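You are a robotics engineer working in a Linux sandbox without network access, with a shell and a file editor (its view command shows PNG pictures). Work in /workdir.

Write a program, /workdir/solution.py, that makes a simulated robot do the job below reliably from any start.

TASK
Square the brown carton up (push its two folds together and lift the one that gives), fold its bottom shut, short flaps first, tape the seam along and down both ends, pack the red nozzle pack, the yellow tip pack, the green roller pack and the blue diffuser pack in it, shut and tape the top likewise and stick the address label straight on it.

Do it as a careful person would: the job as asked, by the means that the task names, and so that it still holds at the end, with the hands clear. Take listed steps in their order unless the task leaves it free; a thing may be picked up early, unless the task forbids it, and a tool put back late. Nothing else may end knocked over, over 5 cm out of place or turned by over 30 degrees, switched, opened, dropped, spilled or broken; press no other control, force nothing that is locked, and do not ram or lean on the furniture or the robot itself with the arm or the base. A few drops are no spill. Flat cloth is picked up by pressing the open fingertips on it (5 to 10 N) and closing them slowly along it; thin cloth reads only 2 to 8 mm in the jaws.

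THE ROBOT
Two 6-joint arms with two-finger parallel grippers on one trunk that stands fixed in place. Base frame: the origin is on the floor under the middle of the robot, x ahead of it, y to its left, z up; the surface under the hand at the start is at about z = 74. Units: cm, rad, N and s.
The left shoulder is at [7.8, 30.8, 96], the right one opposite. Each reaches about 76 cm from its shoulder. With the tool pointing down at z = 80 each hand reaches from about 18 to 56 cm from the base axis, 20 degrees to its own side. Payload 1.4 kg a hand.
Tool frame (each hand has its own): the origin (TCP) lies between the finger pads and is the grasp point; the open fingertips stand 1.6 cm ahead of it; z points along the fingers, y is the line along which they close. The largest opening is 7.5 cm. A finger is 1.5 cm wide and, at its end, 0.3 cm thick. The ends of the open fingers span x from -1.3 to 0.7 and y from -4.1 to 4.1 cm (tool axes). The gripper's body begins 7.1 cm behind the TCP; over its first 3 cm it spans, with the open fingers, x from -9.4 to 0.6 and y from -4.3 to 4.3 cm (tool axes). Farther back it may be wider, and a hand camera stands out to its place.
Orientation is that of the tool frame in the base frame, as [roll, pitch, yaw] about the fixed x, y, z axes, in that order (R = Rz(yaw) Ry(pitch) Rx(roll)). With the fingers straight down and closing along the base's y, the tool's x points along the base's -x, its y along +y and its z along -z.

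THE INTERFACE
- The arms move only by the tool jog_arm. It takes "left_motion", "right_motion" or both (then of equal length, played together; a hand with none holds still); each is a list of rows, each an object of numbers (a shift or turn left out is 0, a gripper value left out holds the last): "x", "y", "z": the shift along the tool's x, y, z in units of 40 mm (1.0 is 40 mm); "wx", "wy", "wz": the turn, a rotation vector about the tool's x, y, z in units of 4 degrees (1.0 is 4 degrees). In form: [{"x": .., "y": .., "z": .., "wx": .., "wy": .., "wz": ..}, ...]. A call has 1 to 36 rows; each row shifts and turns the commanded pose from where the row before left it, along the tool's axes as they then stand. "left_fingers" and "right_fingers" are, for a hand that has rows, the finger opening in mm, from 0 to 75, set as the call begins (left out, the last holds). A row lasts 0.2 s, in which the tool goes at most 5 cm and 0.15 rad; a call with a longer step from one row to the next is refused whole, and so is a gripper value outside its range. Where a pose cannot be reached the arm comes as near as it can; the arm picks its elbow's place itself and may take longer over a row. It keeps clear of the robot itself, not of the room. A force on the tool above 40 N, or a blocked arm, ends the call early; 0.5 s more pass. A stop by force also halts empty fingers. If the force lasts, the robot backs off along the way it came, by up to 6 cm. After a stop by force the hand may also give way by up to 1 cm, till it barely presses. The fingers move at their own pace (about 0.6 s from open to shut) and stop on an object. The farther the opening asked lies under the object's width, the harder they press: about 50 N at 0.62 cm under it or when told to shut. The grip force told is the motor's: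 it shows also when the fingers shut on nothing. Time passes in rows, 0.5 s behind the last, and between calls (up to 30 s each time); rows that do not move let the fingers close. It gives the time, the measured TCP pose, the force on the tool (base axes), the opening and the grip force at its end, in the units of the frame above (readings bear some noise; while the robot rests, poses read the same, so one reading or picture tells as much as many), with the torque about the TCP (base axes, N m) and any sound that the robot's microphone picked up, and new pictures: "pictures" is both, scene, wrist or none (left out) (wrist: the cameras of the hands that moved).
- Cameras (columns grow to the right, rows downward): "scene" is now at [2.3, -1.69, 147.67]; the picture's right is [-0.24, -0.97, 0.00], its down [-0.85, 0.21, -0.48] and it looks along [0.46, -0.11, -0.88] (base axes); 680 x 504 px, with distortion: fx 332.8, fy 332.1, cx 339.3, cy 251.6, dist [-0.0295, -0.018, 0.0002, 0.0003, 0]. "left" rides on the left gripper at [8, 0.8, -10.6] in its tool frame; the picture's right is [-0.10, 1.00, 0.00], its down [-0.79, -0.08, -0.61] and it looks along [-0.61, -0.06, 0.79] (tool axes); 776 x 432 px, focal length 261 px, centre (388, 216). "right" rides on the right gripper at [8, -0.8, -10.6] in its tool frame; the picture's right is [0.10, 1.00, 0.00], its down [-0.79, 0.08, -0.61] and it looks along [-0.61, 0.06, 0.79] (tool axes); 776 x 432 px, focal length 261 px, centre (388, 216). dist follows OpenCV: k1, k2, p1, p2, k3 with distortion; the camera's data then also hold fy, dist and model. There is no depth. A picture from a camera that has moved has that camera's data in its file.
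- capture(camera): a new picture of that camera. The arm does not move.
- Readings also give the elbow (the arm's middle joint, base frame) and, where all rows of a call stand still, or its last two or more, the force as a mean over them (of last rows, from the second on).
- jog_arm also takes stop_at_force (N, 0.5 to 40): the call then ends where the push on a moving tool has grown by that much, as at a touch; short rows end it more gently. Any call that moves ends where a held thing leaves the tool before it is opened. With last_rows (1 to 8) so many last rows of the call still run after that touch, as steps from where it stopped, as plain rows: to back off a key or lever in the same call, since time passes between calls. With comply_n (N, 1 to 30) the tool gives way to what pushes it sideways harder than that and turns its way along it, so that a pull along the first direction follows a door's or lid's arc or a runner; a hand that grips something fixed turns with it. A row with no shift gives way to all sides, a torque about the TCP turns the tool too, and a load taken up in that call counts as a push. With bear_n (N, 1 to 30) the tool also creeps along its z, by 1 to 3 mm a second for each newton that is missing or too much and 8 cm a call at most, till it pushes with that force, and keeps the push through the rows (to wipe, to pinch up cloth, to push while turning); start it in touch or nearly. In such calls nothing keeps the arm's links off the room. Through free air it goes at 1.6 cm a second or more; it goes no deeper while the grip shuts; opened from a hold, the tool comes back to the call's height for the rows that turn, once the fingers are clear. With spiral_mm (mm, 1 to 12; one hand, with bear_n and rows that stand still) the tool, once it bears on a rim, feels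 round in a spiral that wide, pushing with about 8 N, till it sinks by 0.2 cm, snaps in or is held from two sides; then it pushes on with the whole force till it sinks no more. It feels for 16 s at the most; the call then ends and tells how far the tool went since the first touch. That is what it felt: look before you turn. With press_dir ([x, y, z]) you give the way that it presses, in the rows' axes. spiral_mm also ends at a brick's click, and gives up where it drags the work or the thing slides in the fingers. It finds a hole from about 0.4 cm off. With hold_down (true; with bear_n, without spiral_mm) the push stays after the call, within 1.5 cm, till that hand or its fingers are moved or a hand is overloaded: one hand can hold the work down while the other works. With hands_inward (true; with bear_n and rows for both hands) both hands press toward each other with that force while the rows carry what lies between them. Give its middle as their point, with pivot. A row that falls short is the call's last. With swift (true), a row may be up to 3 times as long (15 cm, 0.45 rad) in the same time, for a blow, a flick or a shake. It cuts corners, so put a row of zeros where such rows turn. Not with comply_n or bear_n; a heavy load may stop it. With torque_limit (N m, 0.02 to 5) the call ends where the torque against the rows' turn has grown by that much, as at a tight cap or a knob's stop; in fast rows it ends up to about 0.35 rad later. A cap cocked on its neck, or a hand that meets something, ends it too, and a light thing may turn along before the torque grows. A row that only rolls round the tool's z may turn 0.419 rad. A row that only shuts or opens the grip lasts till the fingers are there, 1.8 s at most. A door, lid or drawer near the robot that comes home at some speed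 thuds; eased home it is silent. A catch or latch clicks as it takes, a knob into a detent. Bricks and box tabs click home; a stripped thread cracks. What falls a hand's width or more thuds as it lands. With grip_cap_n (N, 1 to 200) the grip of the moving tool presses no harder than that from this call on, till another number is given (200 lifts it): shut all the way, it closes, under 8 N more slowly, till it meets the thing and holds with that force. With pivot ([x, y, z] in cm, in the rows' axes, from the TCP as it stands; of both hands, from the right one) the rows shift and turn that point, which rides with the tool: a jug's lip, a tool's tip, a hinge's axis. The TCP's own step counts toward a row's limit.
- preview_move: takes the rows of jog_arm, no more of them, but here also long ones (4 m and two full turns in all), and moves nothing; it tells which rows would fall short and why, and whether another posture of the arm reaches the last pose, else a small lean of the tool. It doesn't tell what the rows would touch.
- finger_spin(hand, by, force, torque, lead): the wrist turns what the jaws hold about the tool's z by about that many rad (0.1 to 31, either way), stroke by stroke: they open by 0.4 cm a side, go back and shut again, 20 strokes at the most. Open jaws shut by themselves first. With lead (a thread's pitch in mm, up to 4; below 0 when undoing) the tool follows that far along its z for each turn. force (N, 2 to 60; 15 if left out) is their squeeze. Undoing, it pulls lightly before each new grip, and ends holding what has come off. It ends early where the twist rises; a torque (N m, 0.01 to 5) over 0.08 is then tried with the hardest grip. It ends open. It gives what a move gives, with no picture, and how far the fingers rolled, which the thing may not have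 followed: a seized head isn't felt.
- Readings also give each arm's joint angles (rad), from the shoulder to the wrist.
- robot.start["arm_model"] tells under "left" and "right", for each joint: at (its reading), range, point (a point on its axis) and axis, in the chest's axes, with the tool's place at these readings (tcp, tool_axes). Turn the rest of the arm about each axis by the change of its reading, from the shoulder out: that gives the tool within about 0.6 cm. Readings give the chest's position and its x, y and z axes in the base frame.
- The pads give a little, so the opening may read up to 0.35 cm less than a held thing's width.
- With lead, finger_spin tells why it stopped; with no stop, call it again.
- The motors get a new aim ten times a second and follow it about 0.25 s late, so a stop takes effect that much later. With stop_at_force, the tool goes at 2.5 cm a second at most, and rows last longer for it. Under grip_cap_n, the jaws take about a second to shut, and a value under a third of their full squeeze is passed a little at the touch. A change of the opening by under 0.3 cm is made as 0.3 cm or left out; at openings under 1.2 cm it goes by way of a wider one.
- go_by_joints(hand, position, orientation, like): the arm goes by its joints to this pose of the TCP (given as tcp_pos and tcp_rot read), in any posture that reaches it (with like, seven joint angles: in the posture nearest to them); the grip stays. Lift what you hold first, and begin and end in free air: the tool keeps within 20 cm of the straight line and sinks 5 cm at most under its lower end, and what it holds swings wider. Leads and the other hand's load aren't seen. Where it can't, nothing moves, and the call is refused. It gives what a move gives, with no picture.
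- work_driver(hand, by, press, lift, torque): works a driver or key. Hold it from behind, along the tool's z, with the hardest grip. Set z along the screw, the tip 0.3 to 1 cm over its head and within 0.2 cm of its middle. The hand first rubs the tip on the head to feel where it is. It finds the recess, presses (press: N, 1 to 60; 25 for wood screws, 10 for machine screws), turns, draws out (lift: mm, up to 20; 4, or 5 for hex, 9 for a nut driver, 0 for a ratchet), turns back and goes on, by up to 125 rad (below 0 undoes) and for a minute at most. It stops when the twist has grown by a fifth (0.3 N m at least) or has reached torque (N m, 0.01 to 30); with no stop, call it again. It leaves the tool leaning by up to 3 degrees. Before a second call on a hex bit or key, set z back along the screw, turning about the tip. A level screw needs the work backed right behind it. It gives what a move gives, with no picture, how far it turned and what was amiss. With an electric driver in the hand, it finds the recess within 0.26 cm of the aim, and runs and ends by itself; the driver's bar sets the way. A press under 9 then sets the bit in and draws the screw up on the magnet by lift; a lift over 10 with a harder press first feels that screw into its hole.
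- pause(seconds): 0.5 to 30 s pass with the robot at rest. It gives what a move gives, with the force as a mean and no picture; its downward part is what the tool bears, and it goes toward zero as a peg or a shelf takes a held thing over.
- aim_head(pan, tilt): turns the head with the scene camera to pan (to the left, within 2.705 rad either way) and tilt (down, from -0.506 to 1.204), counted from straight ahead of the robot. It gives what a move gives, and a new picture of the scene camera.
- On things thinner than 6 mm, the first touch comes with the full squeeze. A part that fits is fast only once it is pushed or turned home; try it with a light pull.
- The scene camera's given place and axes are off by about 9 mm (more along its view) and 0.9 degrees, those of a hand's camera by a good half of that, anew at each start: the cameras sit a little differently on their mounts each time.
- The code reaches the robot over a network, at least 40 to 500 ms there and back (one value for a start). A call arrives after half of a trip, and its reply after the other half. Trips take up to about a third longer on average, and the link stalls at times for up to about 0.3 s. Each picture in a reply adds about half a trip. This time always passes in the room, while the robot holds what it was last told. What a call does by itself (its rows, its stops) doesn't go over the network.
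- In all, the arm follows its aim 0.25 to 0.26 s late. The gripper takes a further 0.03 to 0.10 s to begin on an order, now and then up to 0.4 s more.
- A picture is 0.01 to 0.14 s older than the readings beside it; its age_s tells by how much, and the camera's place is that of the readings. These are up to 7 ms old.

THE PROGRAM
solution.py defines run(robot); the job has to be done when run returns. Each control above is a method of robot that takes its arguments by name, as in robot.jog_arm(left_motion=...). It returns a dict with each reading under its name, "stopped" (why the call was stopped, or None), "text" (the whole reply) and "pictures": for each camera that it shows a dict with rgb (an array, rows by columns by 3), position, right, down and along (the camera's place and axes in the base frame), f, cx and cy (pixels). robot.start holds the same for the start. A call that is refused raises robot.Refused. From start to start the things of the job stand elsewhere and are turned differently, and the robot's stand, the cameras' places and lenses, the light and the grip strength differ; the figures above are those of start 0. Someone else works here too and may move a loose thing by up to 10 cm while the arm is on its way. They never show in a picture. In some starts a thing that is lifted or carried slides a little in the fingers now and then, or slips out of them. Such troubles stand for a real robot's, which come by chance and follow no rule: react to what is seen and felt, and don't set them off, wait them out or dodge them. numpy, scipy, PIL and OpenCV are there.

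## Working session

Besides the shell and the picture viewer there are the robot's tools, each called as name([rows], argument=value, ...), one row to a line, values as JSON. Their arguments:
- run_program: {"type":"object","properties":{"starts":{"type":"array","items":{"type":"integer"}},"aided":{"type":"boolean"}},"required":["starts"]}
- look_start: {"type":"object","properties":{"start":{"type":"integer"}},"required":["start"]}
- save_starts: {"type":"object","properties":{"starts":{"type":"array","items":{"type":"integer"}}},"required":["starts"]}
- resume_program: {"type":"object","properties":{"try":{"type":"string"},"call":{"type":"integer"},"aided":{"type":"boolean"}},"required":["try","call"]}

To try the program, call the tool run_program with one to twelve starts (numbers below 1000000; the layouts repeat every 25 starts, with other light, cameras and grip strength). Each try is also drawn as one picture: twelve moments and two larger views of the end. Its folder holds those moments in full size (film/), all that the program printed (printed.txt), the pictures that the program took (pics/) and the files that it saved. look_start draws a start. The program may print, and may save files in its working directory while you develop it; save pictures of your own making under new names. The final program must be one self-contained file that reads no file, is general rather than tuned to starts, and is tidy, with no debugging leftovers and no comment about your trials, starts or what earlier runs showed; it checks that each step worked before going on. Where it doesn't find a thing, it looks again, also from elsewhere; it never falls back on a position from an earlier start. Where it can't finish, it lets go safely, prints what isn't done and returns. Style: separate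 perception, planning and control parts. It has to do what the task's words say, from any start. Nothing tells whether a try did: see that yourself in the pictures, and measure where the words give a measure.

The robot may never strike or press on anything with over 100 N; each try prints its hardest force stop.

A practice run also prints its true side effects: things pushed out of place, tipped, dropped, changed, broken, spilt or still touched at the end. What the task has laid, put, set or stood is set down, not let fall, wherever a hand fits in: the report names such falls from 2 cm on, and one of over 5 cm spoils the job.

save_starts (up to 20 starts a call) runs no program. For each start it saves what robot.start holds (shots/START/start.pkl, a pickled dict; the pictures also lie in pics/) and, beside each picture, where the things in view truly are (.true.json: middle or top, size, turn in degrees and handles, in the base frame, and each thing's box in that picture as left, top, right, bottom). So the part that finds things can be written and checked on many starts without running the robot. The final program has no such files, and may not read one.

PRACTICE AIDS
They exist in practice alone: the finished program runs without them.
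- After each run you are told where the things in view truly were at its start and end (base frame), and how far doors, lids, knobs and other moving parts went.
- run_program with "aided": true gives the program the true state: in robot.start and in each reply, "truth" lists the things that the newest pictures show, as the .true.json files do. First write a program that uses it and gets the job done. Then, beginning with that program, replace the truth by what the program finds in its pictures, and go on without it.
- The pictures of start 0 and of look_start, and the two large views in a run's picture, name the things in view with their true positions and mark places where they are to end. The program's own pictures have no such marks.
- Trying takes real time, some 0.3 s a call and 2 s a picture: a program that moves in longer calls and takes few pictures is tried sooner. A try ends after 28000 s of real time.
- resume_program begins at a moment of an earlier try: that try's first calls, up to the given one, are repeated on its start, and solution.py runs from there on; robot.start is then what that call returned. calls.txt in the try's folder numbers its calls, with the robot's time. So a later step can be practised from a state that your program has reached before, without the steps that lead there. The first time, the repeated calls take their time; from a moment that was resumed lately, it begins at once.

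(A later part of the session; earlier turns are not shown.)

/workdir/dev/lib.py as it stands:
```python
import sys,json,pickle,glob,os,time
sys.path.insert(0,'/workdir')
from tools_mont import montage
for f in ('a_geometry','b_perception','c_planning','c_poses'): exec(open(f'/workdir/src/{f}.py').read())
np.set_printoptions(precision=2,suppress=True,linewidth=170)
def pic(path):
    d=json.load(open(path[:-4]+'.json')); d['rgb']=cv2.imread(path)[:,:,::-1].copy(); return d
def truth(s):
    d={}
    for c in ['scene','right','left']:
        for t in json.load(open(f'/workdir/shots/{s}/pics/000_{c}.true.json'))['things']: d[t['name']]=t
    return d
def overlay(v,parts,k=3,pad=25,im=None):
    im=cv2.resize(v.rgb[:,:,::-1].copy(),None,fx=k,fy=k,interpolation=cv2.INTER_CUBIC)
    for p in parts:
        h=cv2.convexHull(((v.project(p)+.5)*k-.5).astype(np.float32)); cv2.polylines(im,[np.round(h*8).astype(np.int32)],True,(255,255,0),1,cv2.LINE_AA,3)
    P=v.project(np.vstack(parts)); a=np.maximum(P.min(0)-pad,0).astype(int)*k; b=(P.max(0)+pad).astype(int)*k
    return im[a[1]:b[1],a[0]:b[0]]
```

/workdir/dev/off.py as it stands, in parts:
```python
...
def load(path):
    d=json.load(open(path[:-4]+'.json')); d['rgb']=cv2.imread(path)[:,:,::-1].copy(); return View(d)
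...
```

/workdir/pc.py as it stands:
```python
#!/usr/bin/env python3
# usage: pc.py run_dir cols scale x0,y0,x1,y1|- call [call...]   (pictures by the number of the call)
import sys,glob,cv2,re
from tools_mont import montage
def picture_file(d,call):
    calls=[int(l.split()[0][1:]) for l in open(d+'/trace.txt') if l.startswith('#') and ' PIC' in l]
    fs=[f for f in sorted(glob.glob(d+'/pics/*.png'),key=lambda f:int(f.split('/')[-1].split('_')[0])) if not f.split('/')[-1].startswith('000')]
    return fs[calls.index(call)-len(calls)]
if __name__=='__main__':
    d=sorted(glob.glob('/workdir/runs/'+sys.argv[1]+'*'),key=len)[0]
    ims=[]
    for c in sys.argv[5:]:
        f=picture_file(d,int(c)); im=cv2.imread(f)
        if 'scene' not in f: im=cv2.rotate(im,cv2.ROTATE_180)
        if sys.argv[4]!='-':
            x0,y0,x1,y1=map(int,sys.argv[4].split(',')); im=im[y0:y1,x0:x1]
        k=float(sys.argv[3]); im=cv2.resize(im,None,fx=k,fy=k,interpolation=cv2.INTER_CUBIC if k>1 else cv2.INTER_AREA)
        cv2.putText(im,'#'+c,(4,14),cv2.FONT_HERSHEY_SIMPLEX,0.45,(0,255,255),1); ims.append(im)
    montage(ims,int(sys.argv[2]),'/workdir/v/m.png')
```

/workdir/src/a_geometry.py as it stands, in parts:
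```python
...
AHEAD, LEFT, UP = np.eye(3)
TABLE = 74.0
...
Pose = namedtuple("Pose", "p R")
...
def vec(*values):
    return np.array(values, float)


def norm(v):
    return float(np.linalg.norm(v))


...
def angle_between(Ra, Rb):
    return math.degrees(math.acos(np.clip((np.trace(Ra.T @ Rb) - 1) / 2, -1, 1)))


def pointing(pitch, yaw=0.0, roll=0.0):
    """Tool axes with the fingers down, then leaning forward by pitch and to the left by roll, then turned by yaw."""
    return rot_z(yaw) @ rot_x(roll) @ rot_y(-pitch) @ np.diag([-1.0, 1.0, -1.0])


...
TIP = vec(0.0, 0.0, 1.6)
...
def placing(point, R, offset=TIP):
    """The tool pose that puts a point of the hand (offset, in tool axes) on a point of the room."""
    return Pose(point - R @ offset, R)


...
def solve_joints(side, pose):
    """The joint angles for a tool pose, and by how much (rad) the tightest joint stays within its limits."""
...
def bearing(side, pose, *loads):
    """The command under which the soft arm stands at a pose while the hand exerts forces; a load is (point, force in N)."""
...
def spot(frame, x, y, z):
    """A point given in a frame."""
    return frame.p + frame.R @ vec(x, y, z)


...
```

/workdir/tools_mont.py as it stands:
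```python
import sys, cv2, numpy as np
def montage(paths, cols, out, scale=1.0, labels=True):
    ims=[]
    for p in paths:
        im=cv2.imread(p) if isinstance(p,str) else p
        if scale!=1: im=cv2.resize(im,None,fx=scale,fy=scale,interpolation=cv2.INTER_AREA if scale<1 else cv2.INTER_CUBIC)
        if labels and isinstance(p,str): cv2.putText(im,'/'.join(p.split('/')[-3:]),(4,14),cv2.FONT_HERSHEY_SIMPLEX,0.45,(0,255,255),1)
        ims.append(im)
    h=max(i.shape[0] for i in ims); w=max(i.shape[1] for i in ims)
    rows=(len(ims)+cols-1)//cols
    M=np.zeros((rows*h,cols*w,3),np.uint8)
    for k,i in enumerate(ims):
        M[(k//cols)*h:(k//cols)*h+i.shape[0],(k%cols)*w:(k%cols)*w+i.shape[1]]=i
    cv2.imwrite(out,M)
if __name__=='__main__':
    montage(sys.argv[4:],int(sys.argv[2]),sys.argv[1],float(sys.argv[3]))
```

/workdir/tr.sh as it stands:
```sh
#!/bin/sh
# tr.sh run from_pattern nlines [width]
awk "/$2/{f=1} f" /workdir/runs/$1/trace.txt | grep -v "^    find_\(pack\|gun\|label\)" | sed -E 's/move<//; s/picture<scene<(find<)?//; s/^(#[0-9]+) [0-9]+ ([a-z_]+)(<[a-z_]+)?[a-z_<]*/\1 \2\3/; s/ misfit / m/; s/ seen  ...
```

run_program(starts=[0], aided=true)

```text
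start 0: the program ran to its end; ended at 83 s after 54 calls; force stops 0; side effects: none; picture: runs/106_start0/film.png
truly, at the start (base frame, cm): brown carton middle [43.6, -23.1, 74.2], turned -72.0 degrees; red nozzle pack middle [43.4, -3.7, 75.5], turned 99.0 degrees; brown carton inside top [39.4, -24.6, 81.8], turned -72.0 degrees; yellow tip pack middle [39.0, 8.3, 75.4], turned -92.0 degrees; green roller pack middle [61.9, 4.9, 75.6], turned 133.0 degrees; blue diffuser pack middle [54.4, 15.4, 75.5], turned 33.0 degrees; address label middle [73.7, -6.7, 81.5], turned -87.0 degrees; brown carton left bottom flap middle [34.4, -22.5, 74.8], turned to 0.0 degrees (shut 90.0, open 0.0); brown carton front bottom flap middle [35.2, -25.9, 74.2], turned to 0.0 degrees (shut 90.0, open 0.0); brown carton left wall middle [42.5, -19.8, 74.8], turned to 2.0 degrees (shut 90.0, open 0.0); brown carton back bottom flap middle [39.9, -40.2, 75.1], turned to 0.0 degrees (shut 90.0, open 0.0); brown carton left top flap middle [50.6, -17.1, 74.8], turned to 0.0 degrees (shut 90.0, open 0.0); brown carton front top flap middle [52.0, -20.4, 74.2], turned to 0.0 degrees (shut 90.0, open 0.0); brown carton back wall middle [48.3, -37.4, 75.1], turned to 178.0 degrees (shut 90.0, open 0.0); brown carton back top flap middle [56.7, -34.6, 75.1], turned to 0.0 degrees (shut 90.0, open 0.0)
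truly, at the end (base frame, cm): brown carton middle [43.6, -23.1, 74.2], turned -72.0 degrees; red nozzle pack middle [43.4, -3.7, 75.5], turned 99.0 degrees; brown carton inside top [39.4, -24.6, 81.8], turned -72.0 degrees; yellow tip pack middle [39.0, 8.3, 75.4], turned -92.0 degrees; green roller pack middle [61.9, 4.9, 75.6], turned 133.0 degrees; blue diffuser pack middle [54.4, 15.4, 75.5], turned 33.0 degrees; address label middle [73.7, -6.7, 81.5], turned -87.0 degrees; brown carton left bottom flap middle [34.4, -22.5, 74.8], turned to 0.0 degrees (shut 90.0, open 0.0); brown carton front bottom flap middle [35.2, -25.9, 74.2], turned to 0.0 degrees (shut 90.0, open 0.0); brown carton left wall middle [42.5, -19.8, 74.8], turned to 2.0 degrees (shut 90.0, open 0.0); brown carton back bottom flap middle [39.9, -40.2, 75.1], turned to 0.0 degrees (shut 90.0, open 0.0); brown carton left top flap middle [50.6, -17.1, 74.8], turned to 0.0 degrees (shut 90.0, open 0.0); brown carton front top flap middle [52.0, -20.4, 74.2], turned to 0.0 degrees (shut 90.0, open 0.0); brown carton back wall middle [48.3, -37.4, 75.1], turned to 178.0 degrees (shut 90.0, open 0.0); brown carton back top flap middle [56.7, -34.6, 75.1], turned to 0.0 degrees (shut 90.0, open 0.0); label feeder middle [76.3, -6.6, 77.7], turned -87.0 degrees
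truly, parts that move: brown carton left bottom flap turns from 90 (shut) to 0 (open) degrees: 0 at the start, 0 to 0 on the way, 0 at the end; brown carton front bottom flap turns from 90 (shut) to 0 (open) degrees: 0 at the start, 0 to 0 on the way, 0 at the end; brown carton left wall turns from 90 (shut) to 0 (open) degrees: 2 at the start, 2 to 2 on the way, 2 at the end; brown carton back bottom flap turns from 90 (shut) to 0 (open) degrees: 0 at the start, 0 to 0 on the way, 0 at the end; brown carton left top flap turns from 90 (shut) to 0 (open) degrees: 0 at the start, 0 to 0 on the way, 0 at the end; brown carton front top flap turns from 90 (shut) to 0 (open) degrees: 0 at the start, 0 to 0 on the way, 0 at the end; brown carton back wall turns from 90 (shut) to 0 (open) degrees: 178 at the start, 178 to 178 on the way, 178 at the end; brown carton back top flap turns from 90 (shut) to 0 (open) degrees: 0 at the start, 0 to 0 on the way, 0 at the end
1.0 5 6:10/6.2/0.41 11:15/10.2/0.30 16  stopped in row 5 (left hand): the arm was blocked (hand
2.5 5 6:8/6.2/0.35 11:16/10.3/0.29 16  stopped in row 2 (left hand): the arm was blocked (hand
1.0 2.5 6:11/6.2/0.52 8:13/8.3/0.11 11:14/10.4/0.13 14  stopped in row 3 (left hand): the arm was blocked (hand
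4.5 5 6:11/6.2/0.44 11:16/10.3/0.22 16  stopped in row 1 (left hand): the arm was blocked (hand
1.0 5 6:12/5.6/0.96 11:17/9.9/0.27 16:21/14.0/0.36 21  stopped in row 5 (left hand): the arm was blocked (hand
2.5 5 6:10/5.6/0.98 11:15/9.9/0.19 16  stopped in row 2 (left hand): the arm was blocked (hand
1.0 2.5 6:11/5.5/0.99 8:13/7.7/0.08 11:17/9.9/0.10 14:20/11.9/0.24 16:21/13.9/0.15 18  stopped in row 3 (left hand): the arm was blocked (hand
4.5 5 6:10/5.6/1.06 11:15/9.9/0.20 16:21/14.0/0.39 21  stopped in row 1 (left hand): the arm was blocked (hand
DONE | 83 s, 54 calls, 0 pics | ['a move was stopped: stopped in row 5 (left hand): the arm was blocked (hand on something outside); the commanded pose is now the measured one @ send < <genexpr>', 'a move was stopped: stopped in row 2 (left hand): the arm was blocked (hand on something outside); the commanded pose is now the measured one @ send < <genexpr>', 'a move was stopped: stopped in row 3 (left hand): the arm was blocked (hand on something outside); the commanded pose is now the measured one @ send < <genexpr>', 'a move was stopped: stopped in row 1 (left hand): the arm was blocked (hand on something outside); the commanded pose is now the measured one @ send < <genexpr>', 'a move was stopped: stopped in row 5 (left hand): the arm was blocked (hand on something outside); the commanded pose is now the measured one @ send < <genexpr>', 'a move was stopped: stopped in row 2 (left hand): the arm was blocked (hand on something outside); the commanded pose is now the measured one @ send < <genexpr>', 'a move was stopped: stopped in row 3 (left hand): the arm was blocked (hand on something outside); the commanded pose is now the measured one @ send < <genexpr>', 'a move was stopped: stopped in row 1 (left hand): the arm was blocked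 (hand on something outside); the commanded pose is now the measured one @ send < <genexpr>']
```

```bash
cd /workdir/dev; cat > t_blk.py <<'EOF'
from lib import *
log=pickle.load(open('/workdir/runs/106_start0/log.pkl','rb'))
def P(x,s='left'): return Pose(np.array(x[s+'_tcp_pos']),Rotation.from_euler('xyz',x[s+'_tcp_rot']).as_matrix())
k=0
for (_,_,_,x0,_),(n,name,chain,x,aim0) in zip(log,log[1:]):
    if x.get('stopped'):
        axes=(pointing(50,-50,15), pointing(50,-20,0))[k//4]; f=(16,16,13.5,16,21,16,18.5,21)[k]; k+=1
        pose=placing(vec(63,30,TABLE), axes); A=bearing('left',pose,(spot(pose,*TIP),-UP*f)); A0=Pose(*aim0['left'])
        for tag,a in (('ok ',A0),('BLK',A)):
            print(tag,f,np.round(solve_joints('left',a)[0]-solve_joints('left',P(x0))[0],3),'%.1f cm %.1f deg'%(norm(a.p-P(x0).p),angle_between(a.R,P(x0).R)),'margin %.2f'%solve_joints('left',a)[1], np.round(solve_joints('left',a)[0],2))
print([l for l in log if l[3].get('stopped')][0][3]['text'][:900])
EOF
python3 t_blk.py
```

```text
ok  16 [ 0.01  0.09  0.06  0.11  0.08 -0.01] 10.2 cm 15.2 deg margin 1.00 [-0.13  1.04  1.63  0.02  1.04 -0.88]
BLK 16 [ 0.01  0.13  0.08  0.18  0.1  -0.01] 14.4 cm 22.7 deg margin 0.99 [-0.13  1.07  1.65  0.09  1.07 -0.88]
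ok  16 [ 0.01  0.1   0.05  0.13  0.07 -0.02] 10.3 cm 15.5 deg margin 1.00 [-0.13  1.04  1.63  0.02  1.04 -0.88]
BLK 16 [ 0.01  0.13  0.07  0.2   0.1  -0.01] 14.5 cm 23.0 deg margin 0.99 [-0.13  1.07  1.65  0.09  1.07 -0.88]
ok  13.5 [ 0.01  0.09  0.05  0.14  0.08 -0.02] 10.4 cm 16.0 deg margin 1.00 [-0.13  1.04  1.63  0.02  1.04 -0.88]
BLK 13.5 [ 0.01  0.11  0.06  0.17  0.09 -0.02] 12.5 cm 19.7 deg margin 1.00 [-0.13  1.05  1.64  0.05  1.06 -0.88]
ok  16 [ 0.01  0.09  0.05  0.12  0.07 -0.01] 10.3 cm 15.7 deg margin 1.00 [-0.13  1.04  1.63  0.02  1.04 -0.88]
BLK 16 [ 0.01  0.13  0.07  0.2   0.1  -0.01] 14.6 cm 23.2 deg margin 0.99 [-0.13  1.07  1.65  0.09  1.07 -0.88]
ok  21 [-0.    0.13  0.06  0.2   0.03  0.02] 14.0 cm 22.5 deg margin 1.02 [-0.08  1.04  1.72 -0.02  1.3  -0.29]
BLK 21 [-0.    0.16  0.08  0.28  0.04  0.02] 18.3 cm 30.1 deg margin 0.98 [-0.08  1.08  1.74  0.06  1.31 -0.29]
ok  16 [-0.    0.1   0.04  0.14  0.03  0.01] 9.9 cm 15.6 deg margin 1.05 [-0.08  1.01  1.7  -0.1   1.28 -0.29]
BLK 16 [-0.    0.13  0.06  0.21  0.04  0.01] 14.3 cm 23.2 deg margin 1.02 [-0.08  1.04  1.72 -0.02  1.3  -0.29]
ok  18.5 [-0.01  0.13  0.05  0.21  0.04  0.02] 13.9 cm 22.9 deg margin 1.02 [-0.08  1.04  1.72 -0.02  1.3  -0.29]
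BLK 18.5 [-0.01  0.14  0.06  0.25  0.05  0.02] 16.1 cm 26.7 deg margin 1.00 [-0.08  1.06  1.73  0.02  1.3  -0.29]
ok  21 [-0.01  0.12  0.06  0.2   0.04  0.02] 14.0 cm 22.7 deg margin 1.02 [-0.08  1.04  1.72 -0.02  1.3  -0.29]
BLK 21 [-0.01  0.16  0.08  0.28  0.05  0.02] 18.3 cm 30.4 deg margin 0.98 [-0.08  1.08  1.74  0.06  1.31 -0.29]
time_s: 9.6
left_tcp_pos: [62.33, 31.02, 76.46]
left_tcp_rot: [2.784, 0.887, 2.014]
left_contact_force: [0.2, 0.3, 0.3]
left_wrist_torque: [-0.03, -0.06, -0.02]
left_finger_gap: 7.49
left_grasp_force: 0.1
left_joint angles: [-0.147, 0.942, 0.0, 1.574, -0.122, 0.939, -0.846]
left_elbow: [29.1, 33.41, 111.51]
right_tcp_pos: [32.09, -23.03, 100.09]
right_tcp_rot: [3.137, 0.0, 3.14]
right_contact_force: [-1.1, -0.8, 0.4]
right_wrist_torque: [0.01, -0.05, 0.01]
right_finger_gap: 7.49
right_grasp_force: 0.0
right_joint angles: [0.223, 0.157, 0.0, 1.574, 1.41, 1.567, 0.225]
right_elbow: [12.01, -28.6, 122.09]
left joints allow a turn about the tool's z of: [1.222, -2.967]
chest position: [0.0, 0.01, 96.02]
chest axes: [[1.0, 0.0, 0.0], [0.0, 1.0, 0.0], [0.0, 0.0, 1.0]]
head pan, tilt: [-0.241, 1.072]
stops so far: 1
stopped in row 5 (left hand): the arm was blocked (hand on something outside); 
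```

```bash
cd /workdir; grep -n "taped_share" runs/104_start{7,3}/trace.txt | cut -c1-120; ./tr.sh 104_start7 "STEP 12" 125 210 | grep -v "settle\|travel" | tail -n +8 | head -85
```

```text
runs/104_start7/trace.txt:320:    taped_share  (np.float64(1.0), np.float64(3.0))
runs/104_start7/trace.txt:617:    taped_share  (np.float64(1.0), np.float64(6.5))
runs/104_start7/trace.txt:714:    taped_share  (np.float64(1.0), np.float64(6.5))
runs/104_start7/trace.txt:849:    taped_share  (np.float64(1.0), np.float64(6.5))
runs/104_start3/trace.txt:416:    taped_share  (np.float64(1.0), np.float64(6.5))
runs/104_start3/trace.txt:700:    taped_share  (np.float64(1.0), np.float64(4.5))
runs/104_start3/trace.txt:796:    taped_share  (np.float64(1.0), np.float64(7.0))
runs/104_start3/trace.txt:892:    taped_share  (np.float64(1.0), np.float64(7.0))
runs/104_start3/trace.txt:988:    taped_share  (np.float64(1.0), np.float64(7.0))
    find_carton  [44.7 -6.9 61.7 91.5 91.4 43.5 53.2] m0.02 s0.95
#420 go<tape R[64.2 -16.2 102.8] F[0 0 -4] g2.2
#421 tape PIC
    find_roller  [-0.2 -0.2 -1.1 -0.7] m0.06 s0.77
#424 see_carton PIC
    find_carton  [44.8 -6.8 60.6 90.  90.1 53.2 53.8] m0.00 s0.66
#425 hold_flaps<tape L[41.4 -5.2 90.7] F[0 0 2] g7.5
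#426 hold_flaps<tape L[41.2 -4.7 88.3] F[-3 4 6] g7.5 | fT=56 | bT=64
#427 hold_flaps<tape L[41.1 -4.4 86.5] F[0 0 14] g7.4 | fT=78 | bT=83
#428 hold_flaps<tape L[41. -4.3 85.6] F[-2 3 22] g7.4 | fT=90 | bT=90
#429 grip<hold_flaps L[41. -4.4 85.7] F[-1 3 20] g4.1
#430 see_shut_box<tape PIC
    find_carton  [44.7 -6.7 60.6] m0.01 s0.60
#431 go<tape_first_end R[63.6 -16.1 99.2] F[-4 0 -4] g2.2 | gun=[63.8 -17.1 93. ],152,t90
#432 go<tape_first_end R[63.7 -16.3 99.2] F[0 0 -3] g2.2
#433 go<tape_first_end R[61.5 -15.2 98.3] F[4 -3 -5] g2.2 HEARD rip, snap, rip | gun=[61.8 -16.7 92.2],152,t90
#434 go<tape_first_end R[61.1 -14.9 98.5] F[6 -3 -6] g2.2
#435 go<tape_first_end R[61.1 -14.9 99.2] F[5 -3 -6] g2.2 HEARD snap, rip | gun=[61.5 -16.4 93.1],153,t90
#436 go<tape_first_end R[61.1 -14.7 100.6] F[-1 -2 -5] g2.2 HEARD rip | gun=[61.6 -16.2 94.5],152,t90
#437 go<tape_first_end R[61.1 -14.7 101.9] F[4 -3 -5] g2.2 HEARD rip | gun=[61.6 -16.2 95.8],153,t90
#438 go<tape_first_end R[61.9 -15. 102.9] F[7 -1 -3] g2.2 | gun=[62.1 -16.2 96.7],152,t90
#439 go<tape_seam R[61.8 -15.2 105.4] F[-1 0 -5] g2.2 | gun=[61.9 -16.2 99.2],155,t89
#440 go<tape_seam R[59.4 -14. 106.4] F[3 0 -4] g2.2 | gun=[59.6 -15.3 100.2],152,t90
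#441 go<tape_seam R[59.4 -13.9 106.4] F[1 0 -5] g2.2
#442 go<tape_seam R[59.5 -13.9 104.7] F[2 -1 2] g2.2 HEARD rip | gun=[59.5 -15.2 98.7],152,t90
#443 go<roll R[58.4 -13.2 104.9] F[3 -1 2] g2.2 | gun=[58.6 -14.6 98.9],152,t90
#444 go<roll R[56.3 -12.1 105.1] F[3 0 2] g2.2 HEARD rip | gun=[56.8 -13.6 99.2],152,t90
#445 roll<tape_seam PIC
    find_roller_end  [0.1 1.  0. ] m0.00 s0.77
#446 go<roll R[54. -11.1 105.4] F[3 -1 2] g2.2 HEARD rip | gun=[54.8 -12.8 99.5],156,t90
#447 go<roll R[51. -9.3 105.6] F[4 0 3] g2.2 HEARD rip | gun=[52. -11.1 99.9],-43,t90
#448 roll<tape_seam PIC
    find_roller_end  [0.  0.4 0. ] m0.00 s0.81
#449 lift_left_hand<tape_seam L[41.1 -2.7 89.7] F[-1 0 0] g4.0
#451 go<roll R[47. -6.8 105.8] F[1 1 -1] g2.2 HEARD rip | gun=[48.6 -9. 100.3],-34,t89
#452 roll<tape_seam PIC
    find_roller_end  [-0.1 -0.   0. ] m0.00 s0.76
#453 go<roll R[43. -4.7 105.7] F[2 0 2] g2.2 HEARD rip | gun=[45.2 -7.3 100.6],-33,t89
#454 go<roll R[38.9 -2.1 105.1] F[2 1 0] g2.2 HEARD rip | gun=[41.7 -5.1 100.6],-32,t89
#455 roll<tape_seam PIC
    find_roller_end  [-0.1 -0.   0. ] m0.00 s0.96
#456 go<roll R[33.7 0.7 103.7] F[2 -1 0] g2.2 HEARD rip, rip | gun=[37.2 -2.7 100. ],-31,t90
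#457 go<roll R[29.8 3. 102.1] F[1 0 3] g2.2 HEARD rip | gun=[33.6 -0.7 99.2],-31,t89
#458 go<roll R[26.7 4.7 100.4] F[0 -2 2] g2.2 | gun=[30.9 0.9 98.2],-31,t89
#459 roll<tape_seam PIC
    find_roller_end  [-0.1 -0.   0. ] m0.00 s1.17
#461 tape_seam<tape L[51. -4.7 85.6] F[5 -2 8]
#462 tape_seam<tape L[50.8 -4.6 85.5] F[4 -2 12]
#463 tape_seam<tape L[50.8 -4.6 85.3] F[4 -1 16]
#464 go<tape_seam R[25.6 5.5 100.3] F[0 1 2] g2.2 HEARD rip | gun=[29.7 1.6 98.1],-32,t89
#465 go<tape_seam R[24.5 6.1 100.2] F[1 -1 -3] g2.2 HEARD rip | gun=[28.7 2.3 98.1],-31,t89
#466 go<tape_second_end R[24.1 6.8 101.6] F[1 0 -6] g2.2 | gun=[28.2 3.2 99.2],-30,t90
#467 go<tape_second_end R[20.8 8. 101.5] F[0 0 -5] g2.2 | gun=[24.9 4.3 99.1],-30,t90
#468 go<tape_second_end R[20.9 8.1 98.7] F[-1 -2 -2] g2.2 | gun=[24.9 4.4 96.3],-29,t91
#469 go<tape_second_end R[21.1 7.8 98.4] F[-1 1 -1] g2.2
#470 go<tape_second_end R[22.3 6.9 98.3] F[-5 0 -4] g2.2 HEARD rip | gun=[26.1 3.4 96. ],-29,t90
#471 go<tape_second_end R[22.6 6.9 98.3] F[-7 2 -2] g2.2
#472 go<tape_second_end R[22.5 6.9 97.2] F[-6 4 -2] g2.2 HEARD rip | gun=[26.4 3.6 94.8],-28,t91
#473 go<tape_second_end R[22.6 7. 95.5] F[-5 2 -2] g2.2 HEARD rip | gun=[26.5 3.6 93.1],-28,t91
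#474 go<tape_second_end R[22.4 6.9 93.6] F[-4 2 -2] g2.2 HEARD snap, rip | gun=[26.3 3.5 91.3],-28,t91
#475 go<tape_second_end R[24.9 5.5 95.6] F[-4 3 -5] g2.2 | gun=[28.4 2.4 92.2],-28,t91
#476 go<tape_second_end R[26.6 4.4 97.2] F[-6 6 -4] g2.2 HEARD snap | gun=[29.8 1.6 93.2],-25,t92
#477 go<tape_second_end R[23.7 5.3 97.3] F[0 -1 -2] g2.2 | gun=[26.9 2.2 93.2],-29,t91
#478 lift_left_hand<tape L[50.8 -2.8 89.2] F[4 -2 0]
#482 put_gun<tape R[46. -66.1 79.4] F[0 0 -4] g2.2 | gun=[50.6 -61.9 79.9],23,t1
#483 put_gun<tape R[45.7 -66. 76.3] F[5 -6 1] g2.2 | gun=[50.4 -61.7 76.9],23,t0
#484 grip<let_go R[45.8 -65.9 76.3] F[0 0 0] g6.0
#485 put_gun<tape R[45.4 -65.7 82.3] F[-5 6 -1] g6.0
#487 see_shut_box<tape PIC
    find_carton  [44.7 -7.  61.7] m0.03 s0.70
    taped_share  (np.float64(1.0), np.float64(6.5))
TROUBLE the tape does not cover the seam and the ends @ tape < attempt
#488 free_hands L[20.3 49.6 97.8] F[1 2 0] R[20.4 -49.8 98.1] F[-1 0 -1]
#490 see_things PIC
#491 see_carton PIC
    find_carton  [44.7 -6.9 61.6 83.7 77.8 85.8 -5.3] m0.02 s0.71
#495 reach_for_gun<take_gun PIC
#496 take_gun<tape R[46. -65.5 76.7] F[-1 0 2] g6.0
#497 grip<take_gun R[45.9 -65.5 76.4] F[0 0 1] g2.2
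#498 take_gun<tape R[46.2 -65.5 84.1] F[-6 7 -5] g2.2 | gun=[50.5 -61.5 84.5],23,t1
#499 see_carton PIC
    find_carton  [44.7 -6.9 61.6 85.6 73.2 85.8 -5.8] m0.02 s0.70
#502 go<tape R[63.9 -16.3 102.7] F[-1 0 -5] g2.2
#503 tape PIC
    find_roller  [ 0.1 -0.1 -1.  -0.6] m0.07 s0.79
```

```bash
cd /workdir; ls runs/104_start7/ runs/104_start7/film | head -40; grep -h "HEARD.*snap" runs/104_start{7,3,12}/trace.txt | cut -c1-150; sed -n '/^def taped_share/,/^def find_stuck/p' src/b_perception.py
```

```text
runs/104_start7/:
calls.txt
film
film.png
log.pkl
pics
printed.txt
solution.py
states.pkl
trace.txt

runs/104_start7/film:
00_0s.png
01_544s.png
02_972s.png
03_1103s.png
04_1258s.png
05_1294s.png
06_1434s.png
07_1472s.png
08_1528s.png
09_1559s.png
10_1605s.png
11_1682s.png
#243 627 move<go<tape_second_end<tape R[25.9 1.5 104.4] F[-6 2 -3] g2.2 HEARD snap | gun=[28.9 -1.3 100.6],-24,t93
#433 1148 move<go<tape_first_end<tape R[61.5 -15.2 98.3] F[4 -3 -5] g2.2 HEARD rip, snap, rip | gun=[61.8 -16.7 92.2],152,t90
#435 1150 move<go<tape_first_end<tape R[61.1 -14.9 99.2] F[5 -3 -6] g2.2 HEARD snap, rip | gun=[61.5 -16.4 93.1],153,t90
#474 1221 move<go<tape_second_end<tape R[22.4 6.9 93.6] F[-4 2 -2] g2.2 HEARD snap, rip | gun=[26.3 3.5 91.3],-28,t91
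#476 1225 move<go<tape_second_end<tape R[26.6 4.4 97.2] F[-6 6 -4] g2.2 HEARD snap | gun=[29.8 1.6 93.2],-25,t92
#556 1392 move<go<tape_second_end<tape R[22.4 6.4 93.5] F[-5 2 0] g2.2 HEARD rip, snap, rip | gun=[26.4 3.2 91.2],-28,t92
#558 1396 move<go<tape_second_end<tape R[26.6 3.9 97.1] F[-9 1 -3] g2.2 HEARD snap | gun=[29.8 1.2 93.2],-25,t92
#631 1568 move<go<tape_first_end<tape R[63.4 -15. 98.7] F[5 -2 -6] g2.2 HEARD snap, rip | gun=[63.3 -16.3 92.1],159,t88
#670 1639 move<go<tape_second_end<tape R[23.9 6.7 95. ] F[-4 3 -2] g2.2 HEARD rip, snap, rip | gun=[27.7 3. 92. ],-34,t87
#671 1641 move<go<tape_second_end<tape R[26.5 5.9 96.6] F[-5 2 -4] g2.2 HEARD snap | gun=[29.8 2.5 92.7],-34,t87
#315 846 move<go<tape_second_end<tape R[25.6 4.7 104. ] F[-5 3 -7] g2.2 HEARD snap | gun=[29.7 1.7 99.8],-31,t86
#497 1376 move<go<tape_first_end<tape R[60.7 -13.2 99. ] F[9 -2 -3] g2.2 HEARD snap, rip, snap, rip | gun=[62.4 -14.8 92.6],178,t87
#534 1448 move<go<tape_second_end<tape R[26.8 5.4 98. ] F[0 0 -3] g2.2 HEARD snap | gun=[31.3 1.4 96.3],-38,t84
#546 1484 move<travel<put_gun<tape R[53.6 -50.7 90.9] F[6 -5 -4] g2.2 HEARD snap | gun=[52.8 -44.4 90.6],75,t23
#582 1557 move<go<tape_first_end<tape R[61. -13.1 99.5] F[5 -2 -6] g2.2 HEARD snap, rip | gun=[62.6 -14.7 93.1],-177,t86
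#621 1631 move<go<tape_second_end<tape R[21.3 7.3 92.9] F[-5 2 -2] g2.2 HEARD rip, snap, rip | gun=[26.1 4. 90.6],-31,t86
#623 1635 move<go<tape_second_end<tape R[25.5 5.1 96.9] F[-6 2 -6] g2.2 HEARD snap | gun=[29.7 2. 92.8],-32,t86
#661 1731 move<go<tape_first_end<tape R[61.6 -14.1 98.6] F[8 -2 -4] g2.2 HEARD rip, snap, rip | gun=[63.1 -15.4 92.4],174,t86
#702 1808 move<go<tape_second_end<tape R[21.4 7. 92.9] F[-5 3 -2] g2.2 HEARD rip, snap, rip | gun=[26.1 3.9 90.7],-30,t87
#704 1812 move<go<tape_second_end<tape R[25.5 4.7 96.7] F[-5 3 -5] g2.2 HEARD snap | gun=[29.6 1.8 92.7],-31,t86
#744 1908 move<go<tape_first_end<tape R[61. -13.5 99.4] F[1 -3 -6] g2.2 HEARD snap, rip | gun=[62.7 -15. 93. ],-180,t86
#783 1983 move<go<tape_second_end<tape R[21.4 7.1 93.1] F[-6 0 0] g2.2 HEARD rip, snap, rip | gun=[26.3 3.8 90.7],-30,t86
#785 1987 move<go<tape_second_end<tape R[25.6 4.6 97. ] F[-5 4 -8] g2.2 HEARD snap | gun=[29.9 1.7 92.7],-30,t86
#201 518 move<travel<put_gun<free_hands R[49.3 -39.5 114.1] F[-2 2 -8] g2.2 HEARD snap | gun=[47.7 -34.9 110.6],93,t61
#290 713 move<travel<put_gun<free_hands R[48.2 -39.6 113.3] F[-2 1 -7] g2.2 HEARD snap | gun=[46.4 -35.5 109.7],97,t59
def taped_share(view, box, top):
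    """How much of the seam shows tape on both of its sides, and how far (cm) the tape runs down the end that faces the robot."""
    _, strength, _ = view.tones

    def stronger(points, beside):
        return view.sample(strength, np.array(points)) > 1.3 * np.median(view.sample(strength, np.array(beside)))

    along = np.arange(-10.5, 10.6, 0.5)
    seam = stronger([[spot(box, x, y, top) for y in along] for x in (-0.8, 0.8)], [[spot(box, x, y, top) for y in along] for x in (-6, 6)])
    down = np.arange(0.5, 7.1, 0.5)
    end = stronger([[spot(box, 0, HALF_LENGTH, top - z) for z in down]], [[spot(box, x, HALF_LENGTH, top - z) for z in down] for x in (-5.5, 5.5)])
    return seam.all(axis=0).mean(), 0.5 * end.sum()


def find_stuck_label(view, box):
```

```bash
cd /workdir; ./pc.py 104_start7 3 2.2 220,130,480,350 245 430 445 455 459 487 2>&1 | tail -1; grep -n "see_shut_box" runs/104_start7/trace.txt | cut -c1-60
```

```text
ValueError: 245 is not in list
255:#197 544 picture<scene<see_shut_box<tape PIC | fT=3
318:#254 664 picture<scene<see_shut_box<tape PIC
552:#430 1141 picture<scene<see_shut_box<tape PIC
615:#487 1263 picture<scene<see_shut_box<tape PIC
649:#512 1312 picture<scene<see_shut_box<tape PIC
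712:#569 1434 picture<scene<see_shut_box<tape PIC
785:#626 1559 picture<scene<see_shut_box<tape PIC
847:#682 1679 picture<scene<see_shut_box<tape PIC
```

```bash
cd /workdir; ./pc.py 104_start7 3 2.6 230,130,460,350 254 430 445 455 459 487 2>&1 | tail -1
```

```text
(no output)
```

View /workdir/v/m.png

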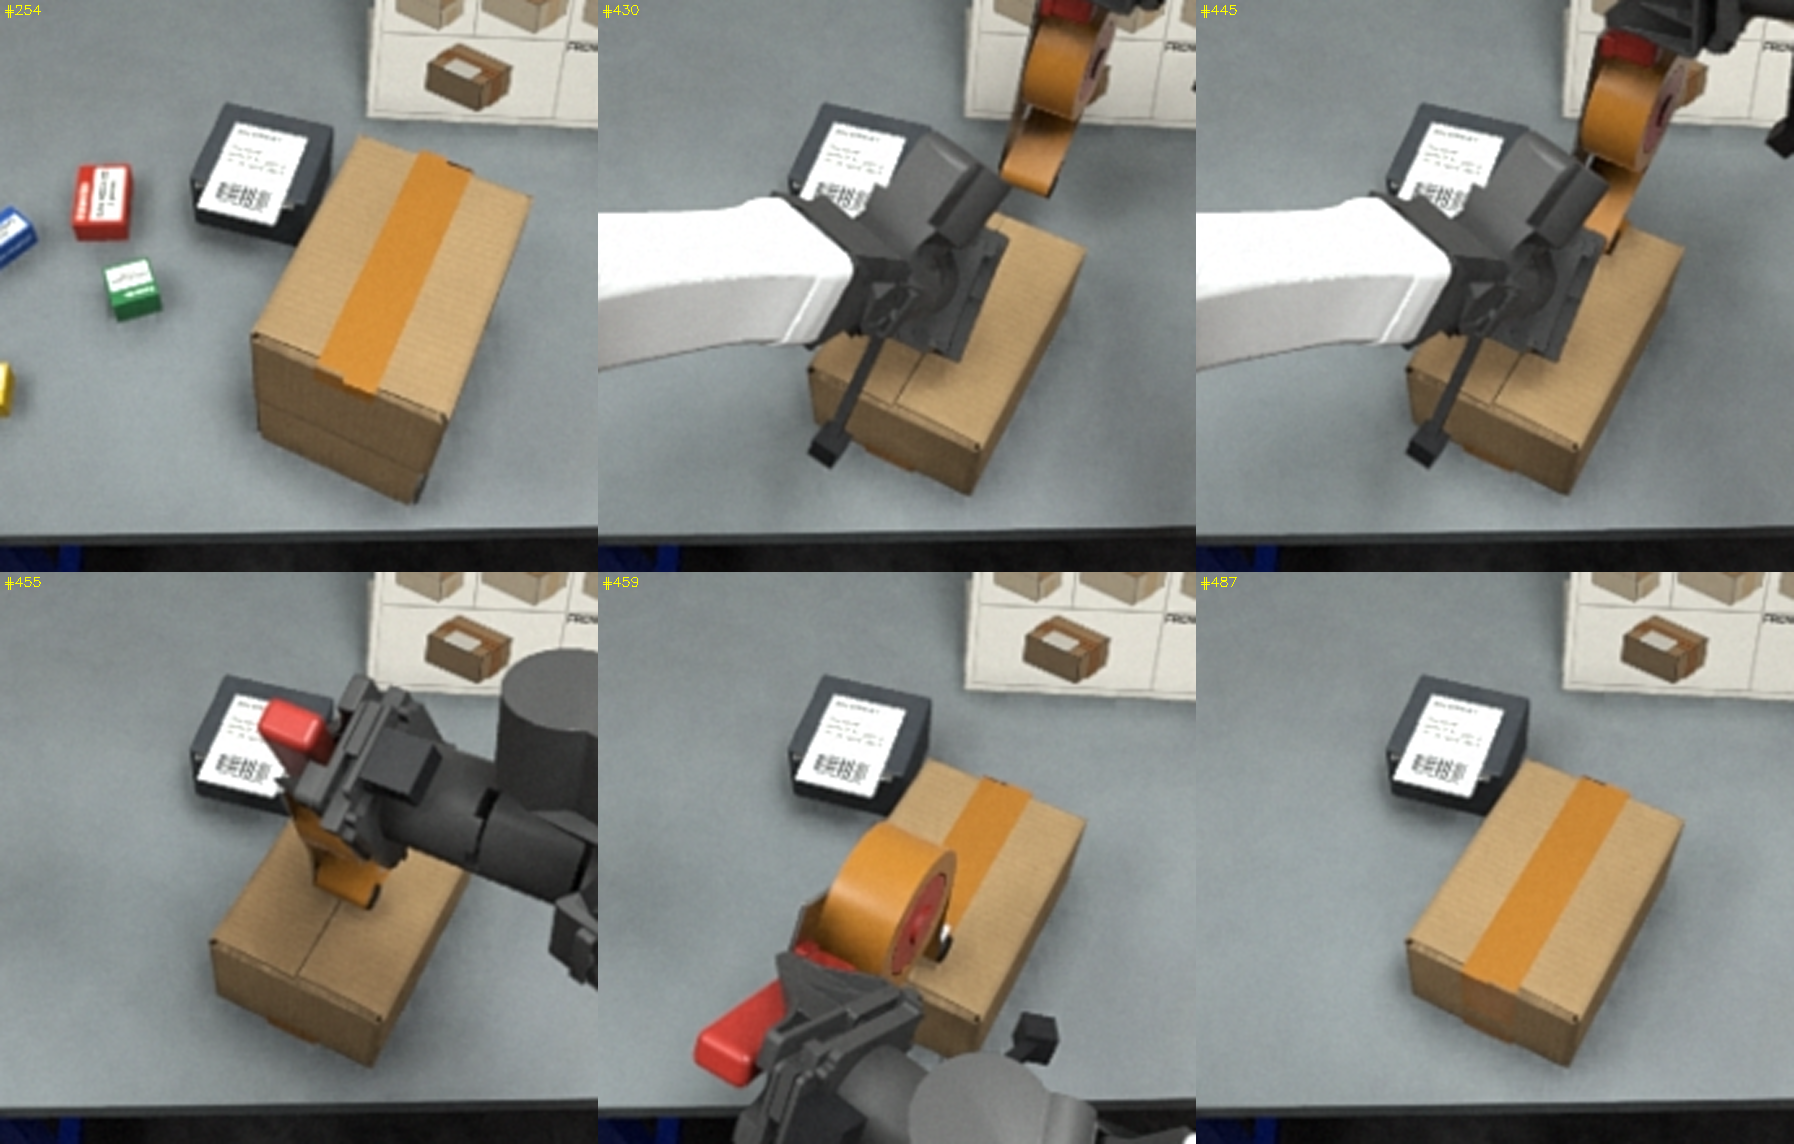

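```bash
cd /workdir; grep -E "^#(23[0-9]|24[0-5]) " runs/104_start7/trace.txt | cut -c1-170; echo; grep -E "^#(30[4-9]|31[0-6]) " runs/104_start3/trace.txt | cut -c1-170;  grep -n "see_shut_box" runs/104_start3/trace.txt | cut -c1-40; grep -E "^#(52[0-9]|53[0-6]) " runs/104_start3/trace.txt | cut -c1-170
```

```text
#230 606 move<tape_seam<tape L[48.2 -6. 92.7] F[-2 1 16] g0.0
#231 608 move<go<tape_seam<tape R[24.1 2.8 107.4] F[1 -2 2] g2.2 HEARD rip | gun=[28.1 -1. 105.4],-30,t90
#232 609 move<go<tape_seam<tape R[23.3 3.6 107.3] F[1 -2 1] g2.2 HEARD rip | gun=[27.3 -0.2 105.4],-30,t90
#233 611 move<go<tape_second_end<tape R[22.7 4. 108.6] F[0 1 -5] g2.2 | gun=[26.6 0.4 106.4],-29,t90
#234 613 move<go<tape_second_end<tape R[19.6 5.4 108.4] F[0 -2 -4] g2.2 | gun=[23.5 1.8 106.2],-29,t91
#235 615 move<go<tape_second_end<tape R[19.7 5.2 105.8] F[0 0 -3] g2.2 | gun=[23.5 1.6 103.5],-29,t91
#236 616 move<go<tape_second_end<tape R[19.9 5.2 105.7] F[-1 1 -4] g2.2
#237 618 move<go<tape_second_end<tape R[21.4 4.1 105.5] F[-4 -1 -4] g2.2 HEARD rip | C=[39.8 -16.6 86.6],-25,t90 | gun=[25. 0.5 103.4],-30,t90
#238 619 move<go<tape_second_end<tape R[21.8 4.4 105.5] F[-6 2 -4] g2.2 | gun=[25.4 1. 103.4],-29,t91
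#239 621 move<go<tape_second_end<tape R[21.9 4.4 104.4] F[-5 4 -2] g2.2 | gun=[25.5 1. 102.2],-28,t92
#240 622 move<go<tape_second_end<tape R[21.8 4.2 102.8] F[-4 2 -2] g2.2 | gun=[25.5 0.8 100.6],-27,t92
#241 624 move<go<tape_second_end<tape R[21.7 4. 100.8] F[-6 3 -1] g2.2 | gun=[25.4 0.6 98.5],-27,t92
#242 626 move<go<tape_second_end<tape R[24. 2.5 102.5] F[-4 2 -6] g2.2 | gun=[27.4 -0.6 99.3],-27,t92
#243 627 move<go<tape_second_end<tape R[25.9 1.5 104.4] F[-6 2 -3] g2.2 HEARD snap | gun=[28.9 -1.3 100.6],-24,t93
#244 630 move<go<tape_second_end<tape R[22.8 2.5 104.1] F[0 -4 -6] g2.2 | gun=[26. -0.7 100.2],-28,t91
#245 634 move<lift_left_hand<tape L[48.4 -4.2 97.2] F[-9 3 -2] g0.0

#304 826 move<go<tape_seam<tape R[22.4 6.8 107.1] F[0 -2 0] g2.2 HEARD rip | gun=[27.5 3.1 104.8],-32,t85
#305 829 move<go<tape_second_end<tape R[22. 7.1 108.1] F[1 0 -6] g2.2 | gun=[27. 3.5 105.6],-31,t85
#306 831 move<go<tape_second_end<tape R[18.8 8.4 108.1] F[1 -4 -6] g2.2 | gun=[23.8 4.8 105.7],-31,t86
#307 833 move<go<tape_second_end<tape R[18.8 8.4 105.6] F[1 0 -2] g2.2 | gun=[23.8 4.9 103.2],-31,t86
#308 834 move<go<tape_second_end<tape R[19. 8.2 105.2] F[-1 3 -2] g2.2 | gun=[23.9 4.7 102.8],-31,t86
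#309 836 move<go<tape_second_end<tape R[20.4 7.2 105.2] F[-5 0 -3] g2.2 HEARD rip | C=[40.8 -13.8 86.6],-25,t90 | gun=[25.1 3.8 103. ],-31,t85
#310 838 move<go<tape_second_end<tape R[21.1 7.2 105.1] F[-5 2 -4] g2.2 | C=[41.4 -14.1 86.6],-24,t90 | gun=[25.8 3.8 102.8],-31,t85
#311 839 move<go<tape_second_end<tape R[21.4 7.4 104. ] F[-5 2 -2] g2.2 | gun=[26.1 4.2 101.7],-30,t86
#312 841 move<go<tape_second_end<tape R[21.3 7.3 102.4] F[-6 3 -1] g2.2 HEARD rip | gun=[26.1 4. 100. ],-29,t86
#313 842 move<go<tape_second_end<tape R[21.1 6.9 100.3] F[-4 3 0] g2.2 HEARD rip | gun=[26. 3.6 98. ],-29,t87
#314 845 move<go<tape_second_end<tape R[23.5 5.7 102.4] F[-4 3 -6] g2.2 | gun=[28.1 2.5 98.9],-30,t86
#315 846 move<go<tape_second_end<tape R[25.6 4.7 104. ] F[-5 3 -7] g2.2 HEARD snap | gun=[29.7 1.7 99.8],-31,t86
#316 849 move<go<tape_second_end<tape R[22.4 5.8 104.1] F[0 -4 -6] g2.2 | gun=[26.9 2.4 99.9],-33,t85
351:#269 758 picture<scene<see_shut_box<
414:#326 883 picture<scene<see_shut_box<
632:#493 1367 picture<scene<see_shut_box
698:#553 1499 picture<scene<see_shut_box
731:#577 1547 picture<scene<see_shut_box
794:#634 1675 picture<scene<see_shut_box
827:#658 1723 picture<scene<see_shut_box
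890:#715 1850 picture<scene<see_shut_box
923:#739 1898 picture<scene<see_shut_box
986:#796 2026 picture<scene<see_shut_box
#520 1421 move<go<roll<tape_seam R[28.6 3.8 101.9] F[0 3 2] g2.2 HEARD rip | gun=[33.3 0.1 98.8],-34,t84
#521 1423 move<go<roll<tape_seam R[25.5 5.6 100. ] F[0 -1 2] g2.2 | gun=[30.6 1.7 97.6],-33,t85
#522 1423 picture<scene<roll<tape_seam PIC
#523 1427 move<travel<tape_seam<tape L[50.5 -4.2 88.6] F[0 1 0] g0.0
#524 1430 move<tape_seam<tape L[51.1 -4.7 86.1] F[3 -1 8] g0.0
#525 1431 move<tape_seam<tape L[50.9 -4.6 85.9] F[-4 1 11] g0.0
#526 1433 move<tape_seam<tape L[50.8 -4.7 85.8] F[1 -1 17] g0.0
#527 1434 move<go<tape_seam<tape R[24.4 6.1 99.7] F[0 -3 1] g2.2 HEARD rip | gun=[29.4 2.3 97.5],-33,t85
#528 1436 move<go<tape_seam<tape R[23.2 6.7 99.6] F[1 0 -2] g2.2 HEARD rip | gun=[28.3 2.8 97.4],-33,t85
#529 1438 move<go<tape_second_end<tape R[22.7 7.4 101.2] F[0 1 -3] g2.2 | gun=[27.6 3.8 98.7],-32,t85
#530 1440 move<go<tape_second_end<tape R[19.4 8.5 100.7] F[0 -1 -4] g2.2 | gun=[24.4 4.8 98.4],-31,t85
#531 1442 move<go<tape_second_end<tape R[19.4 8.5 97.9] F[0 -1 -3] g2.2 | gun=[24.4 4.8 95.5],-31,t85
#532 1443 move<go<tape_second_end<tape R[19.6 8.2 97.6] F[0 2 -5] g2.2
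#533 1446 move<go<tape_second_end<tape R[22.9 6. 98.3] F[0 0 -2] g2.2 HEARD rip | gun=[27.4 1.9 96.6],-37,t85
#534 1448 move<go<tape_second_end<tape R[26.8 5.4 98. ] F[0 0 -3] g2.2 HEARD snap | gun=[31.3 1.4 96.3],-38,t84
#535 1450 move<go<tape_second_end<tape R[31.2 4.8 97.9] F[0 0 -1] g2.2 | gun=[35.7 0.9 96.2],-37,t87
#536 1452 move<go<tape_second_end<tape R[31.3 4.6 97.2] F[-1 0 3] g2.2 HEARD rip | gun=[35.9 0.9 95.7],-35,t91
```

```bash
cd /workdir; grep -E "^#(6[2-9]) " runs/104_start4/trace.txt | cut -c1-200 | sed 's/<square_up//; s/move<//'; for s in 0 7 12; do echo; grep "move<open_out" runs/104_start$s/trace.txt | cut -c1-200| sed 's/<square_up//; s/move<//'; done; ./pc.py 104_start4 2 2.2 230,130,530,380 65 73
```

```text
#62 118 picture<scene<find<see_carton PIC
#63 124 travel<approach<open_out L[45.8 2. 78.4] F[2 -2 -2] g0.0 R[35. -39.6 78. ] F[-2 3 0] g0.0
#64 125 settle<approach<open_out L[45.7 2.2 78.1] F[-1 0 2] g0.0 R[34.9 -39.7 78.1] F[0 0 0] g0.6
#65 125 picture<scene<find<see_carton PIC
#66 127 open_out L[46.2 1.9 77.6] F[-4 1 13] g0.0 R[35.1 -39.8 75.3] F[-2 -1 7] g0.6
#67 130 open_out L[45.1 -0.3 78.1] F[-3 1 1] g0.0 R[36.1 -36.5 75.4] F[1 -4 0] g0.6 | C=[43.1 -10.1 74.2],-105,t0
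#68 134 open_out L[44.3 -0.7 77.3] F[4 4 5] g0.0 R[35.9 -35.2 78.5] F[-1 -8 0] g0.5 | C=[43.3 -9.4 75.1],-105,t5
#69 136 open_out L[43.8 -1.8 78. ] F[3 7 8] g0.0 R[35.1 -33.7 82.4] F[-1 -11 -2] g0.5 | C=[43.1 -8.5 76.3],-107,t11

#53 108 open_out L[44.4 2. 75.4] F[-2 2 5] g0.0 R[44. -41.1 75.2] F[-2 0 4] g0.6
#54 111 open_out L[44.4 0.4 75.7] F[-1 3 2] g0.0 R[44.2 -38.8 75.4] F[0 -6 0] g0.6
#55 115 open_out L[44.3 0.3 75.6] F[3 7 7] g0.0 R[44.1 -38.3 78.1] F[1 -9 -1] g0.6
#56 118 open_out L[44.3 0.3 75.5] F[-1 11 6] g0.0 R[43.2 -35.8 83.3] F[3 -12 2] g0.6 | th=35

#59 129 open_out L[43.8 -2.4 75.3] F[-3 3 5] g0.0 R[42.9 -45.6 75.8] F[-4 1 6] g0.6
#60 132 open_out L[43.9 -4. 75.6] F[-2 4 2] g0.0 R[43.1 -43. 76. ] F[1 -4 1] g0.6 | C=[44.1 -15.5 74.2],-92,t0
#61 136 open_out L[43.8 -4. 75.5] F[-1 9 7] g0.0 R[42.9 -42.6 78.5] F[0 -9 -1] g0.6 | C=[44. -15.5 74.8],-92,t3
#62 139 open_out L[43.8 -4. 75.4] F[-1 11 6] g0.0 R[42.1 -40.3 83.6] F[-1 -11 2] g0.6 | C=[43.8 -15.5 74.2],-94,t0 | th=33

#41 90 open_out L[42.4 2.5 75.2] F[-4 2 6] g0.0 R[41.9 -40.6 75.3] F[-2 0 5] g0.6
#42 92 open_out L[42.4 1.5 75.5] F[-3 5 4] g0.0 R[42.5 -38.7 75.7] F[3 -8 0] g0.6 | C=[43.3 -10.7 74.2],-91,t0
#43 96 open_out L[42.4 1.5 75.4] F[-1 8 8] g0.0 R[42.4 -38.3 78.1] F[1 -9 0] g0.6 | C=[43.3 -10.6 74.8],-91,t3
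#44 99 open_out L[42.3 1.5 75.3] F[0 11 8] g0.0 R[41.4 -35.7 83.4] F[0 -10 4] g0.6 | C=[43. -10.6 74.2],-92,t0 | th=36
```

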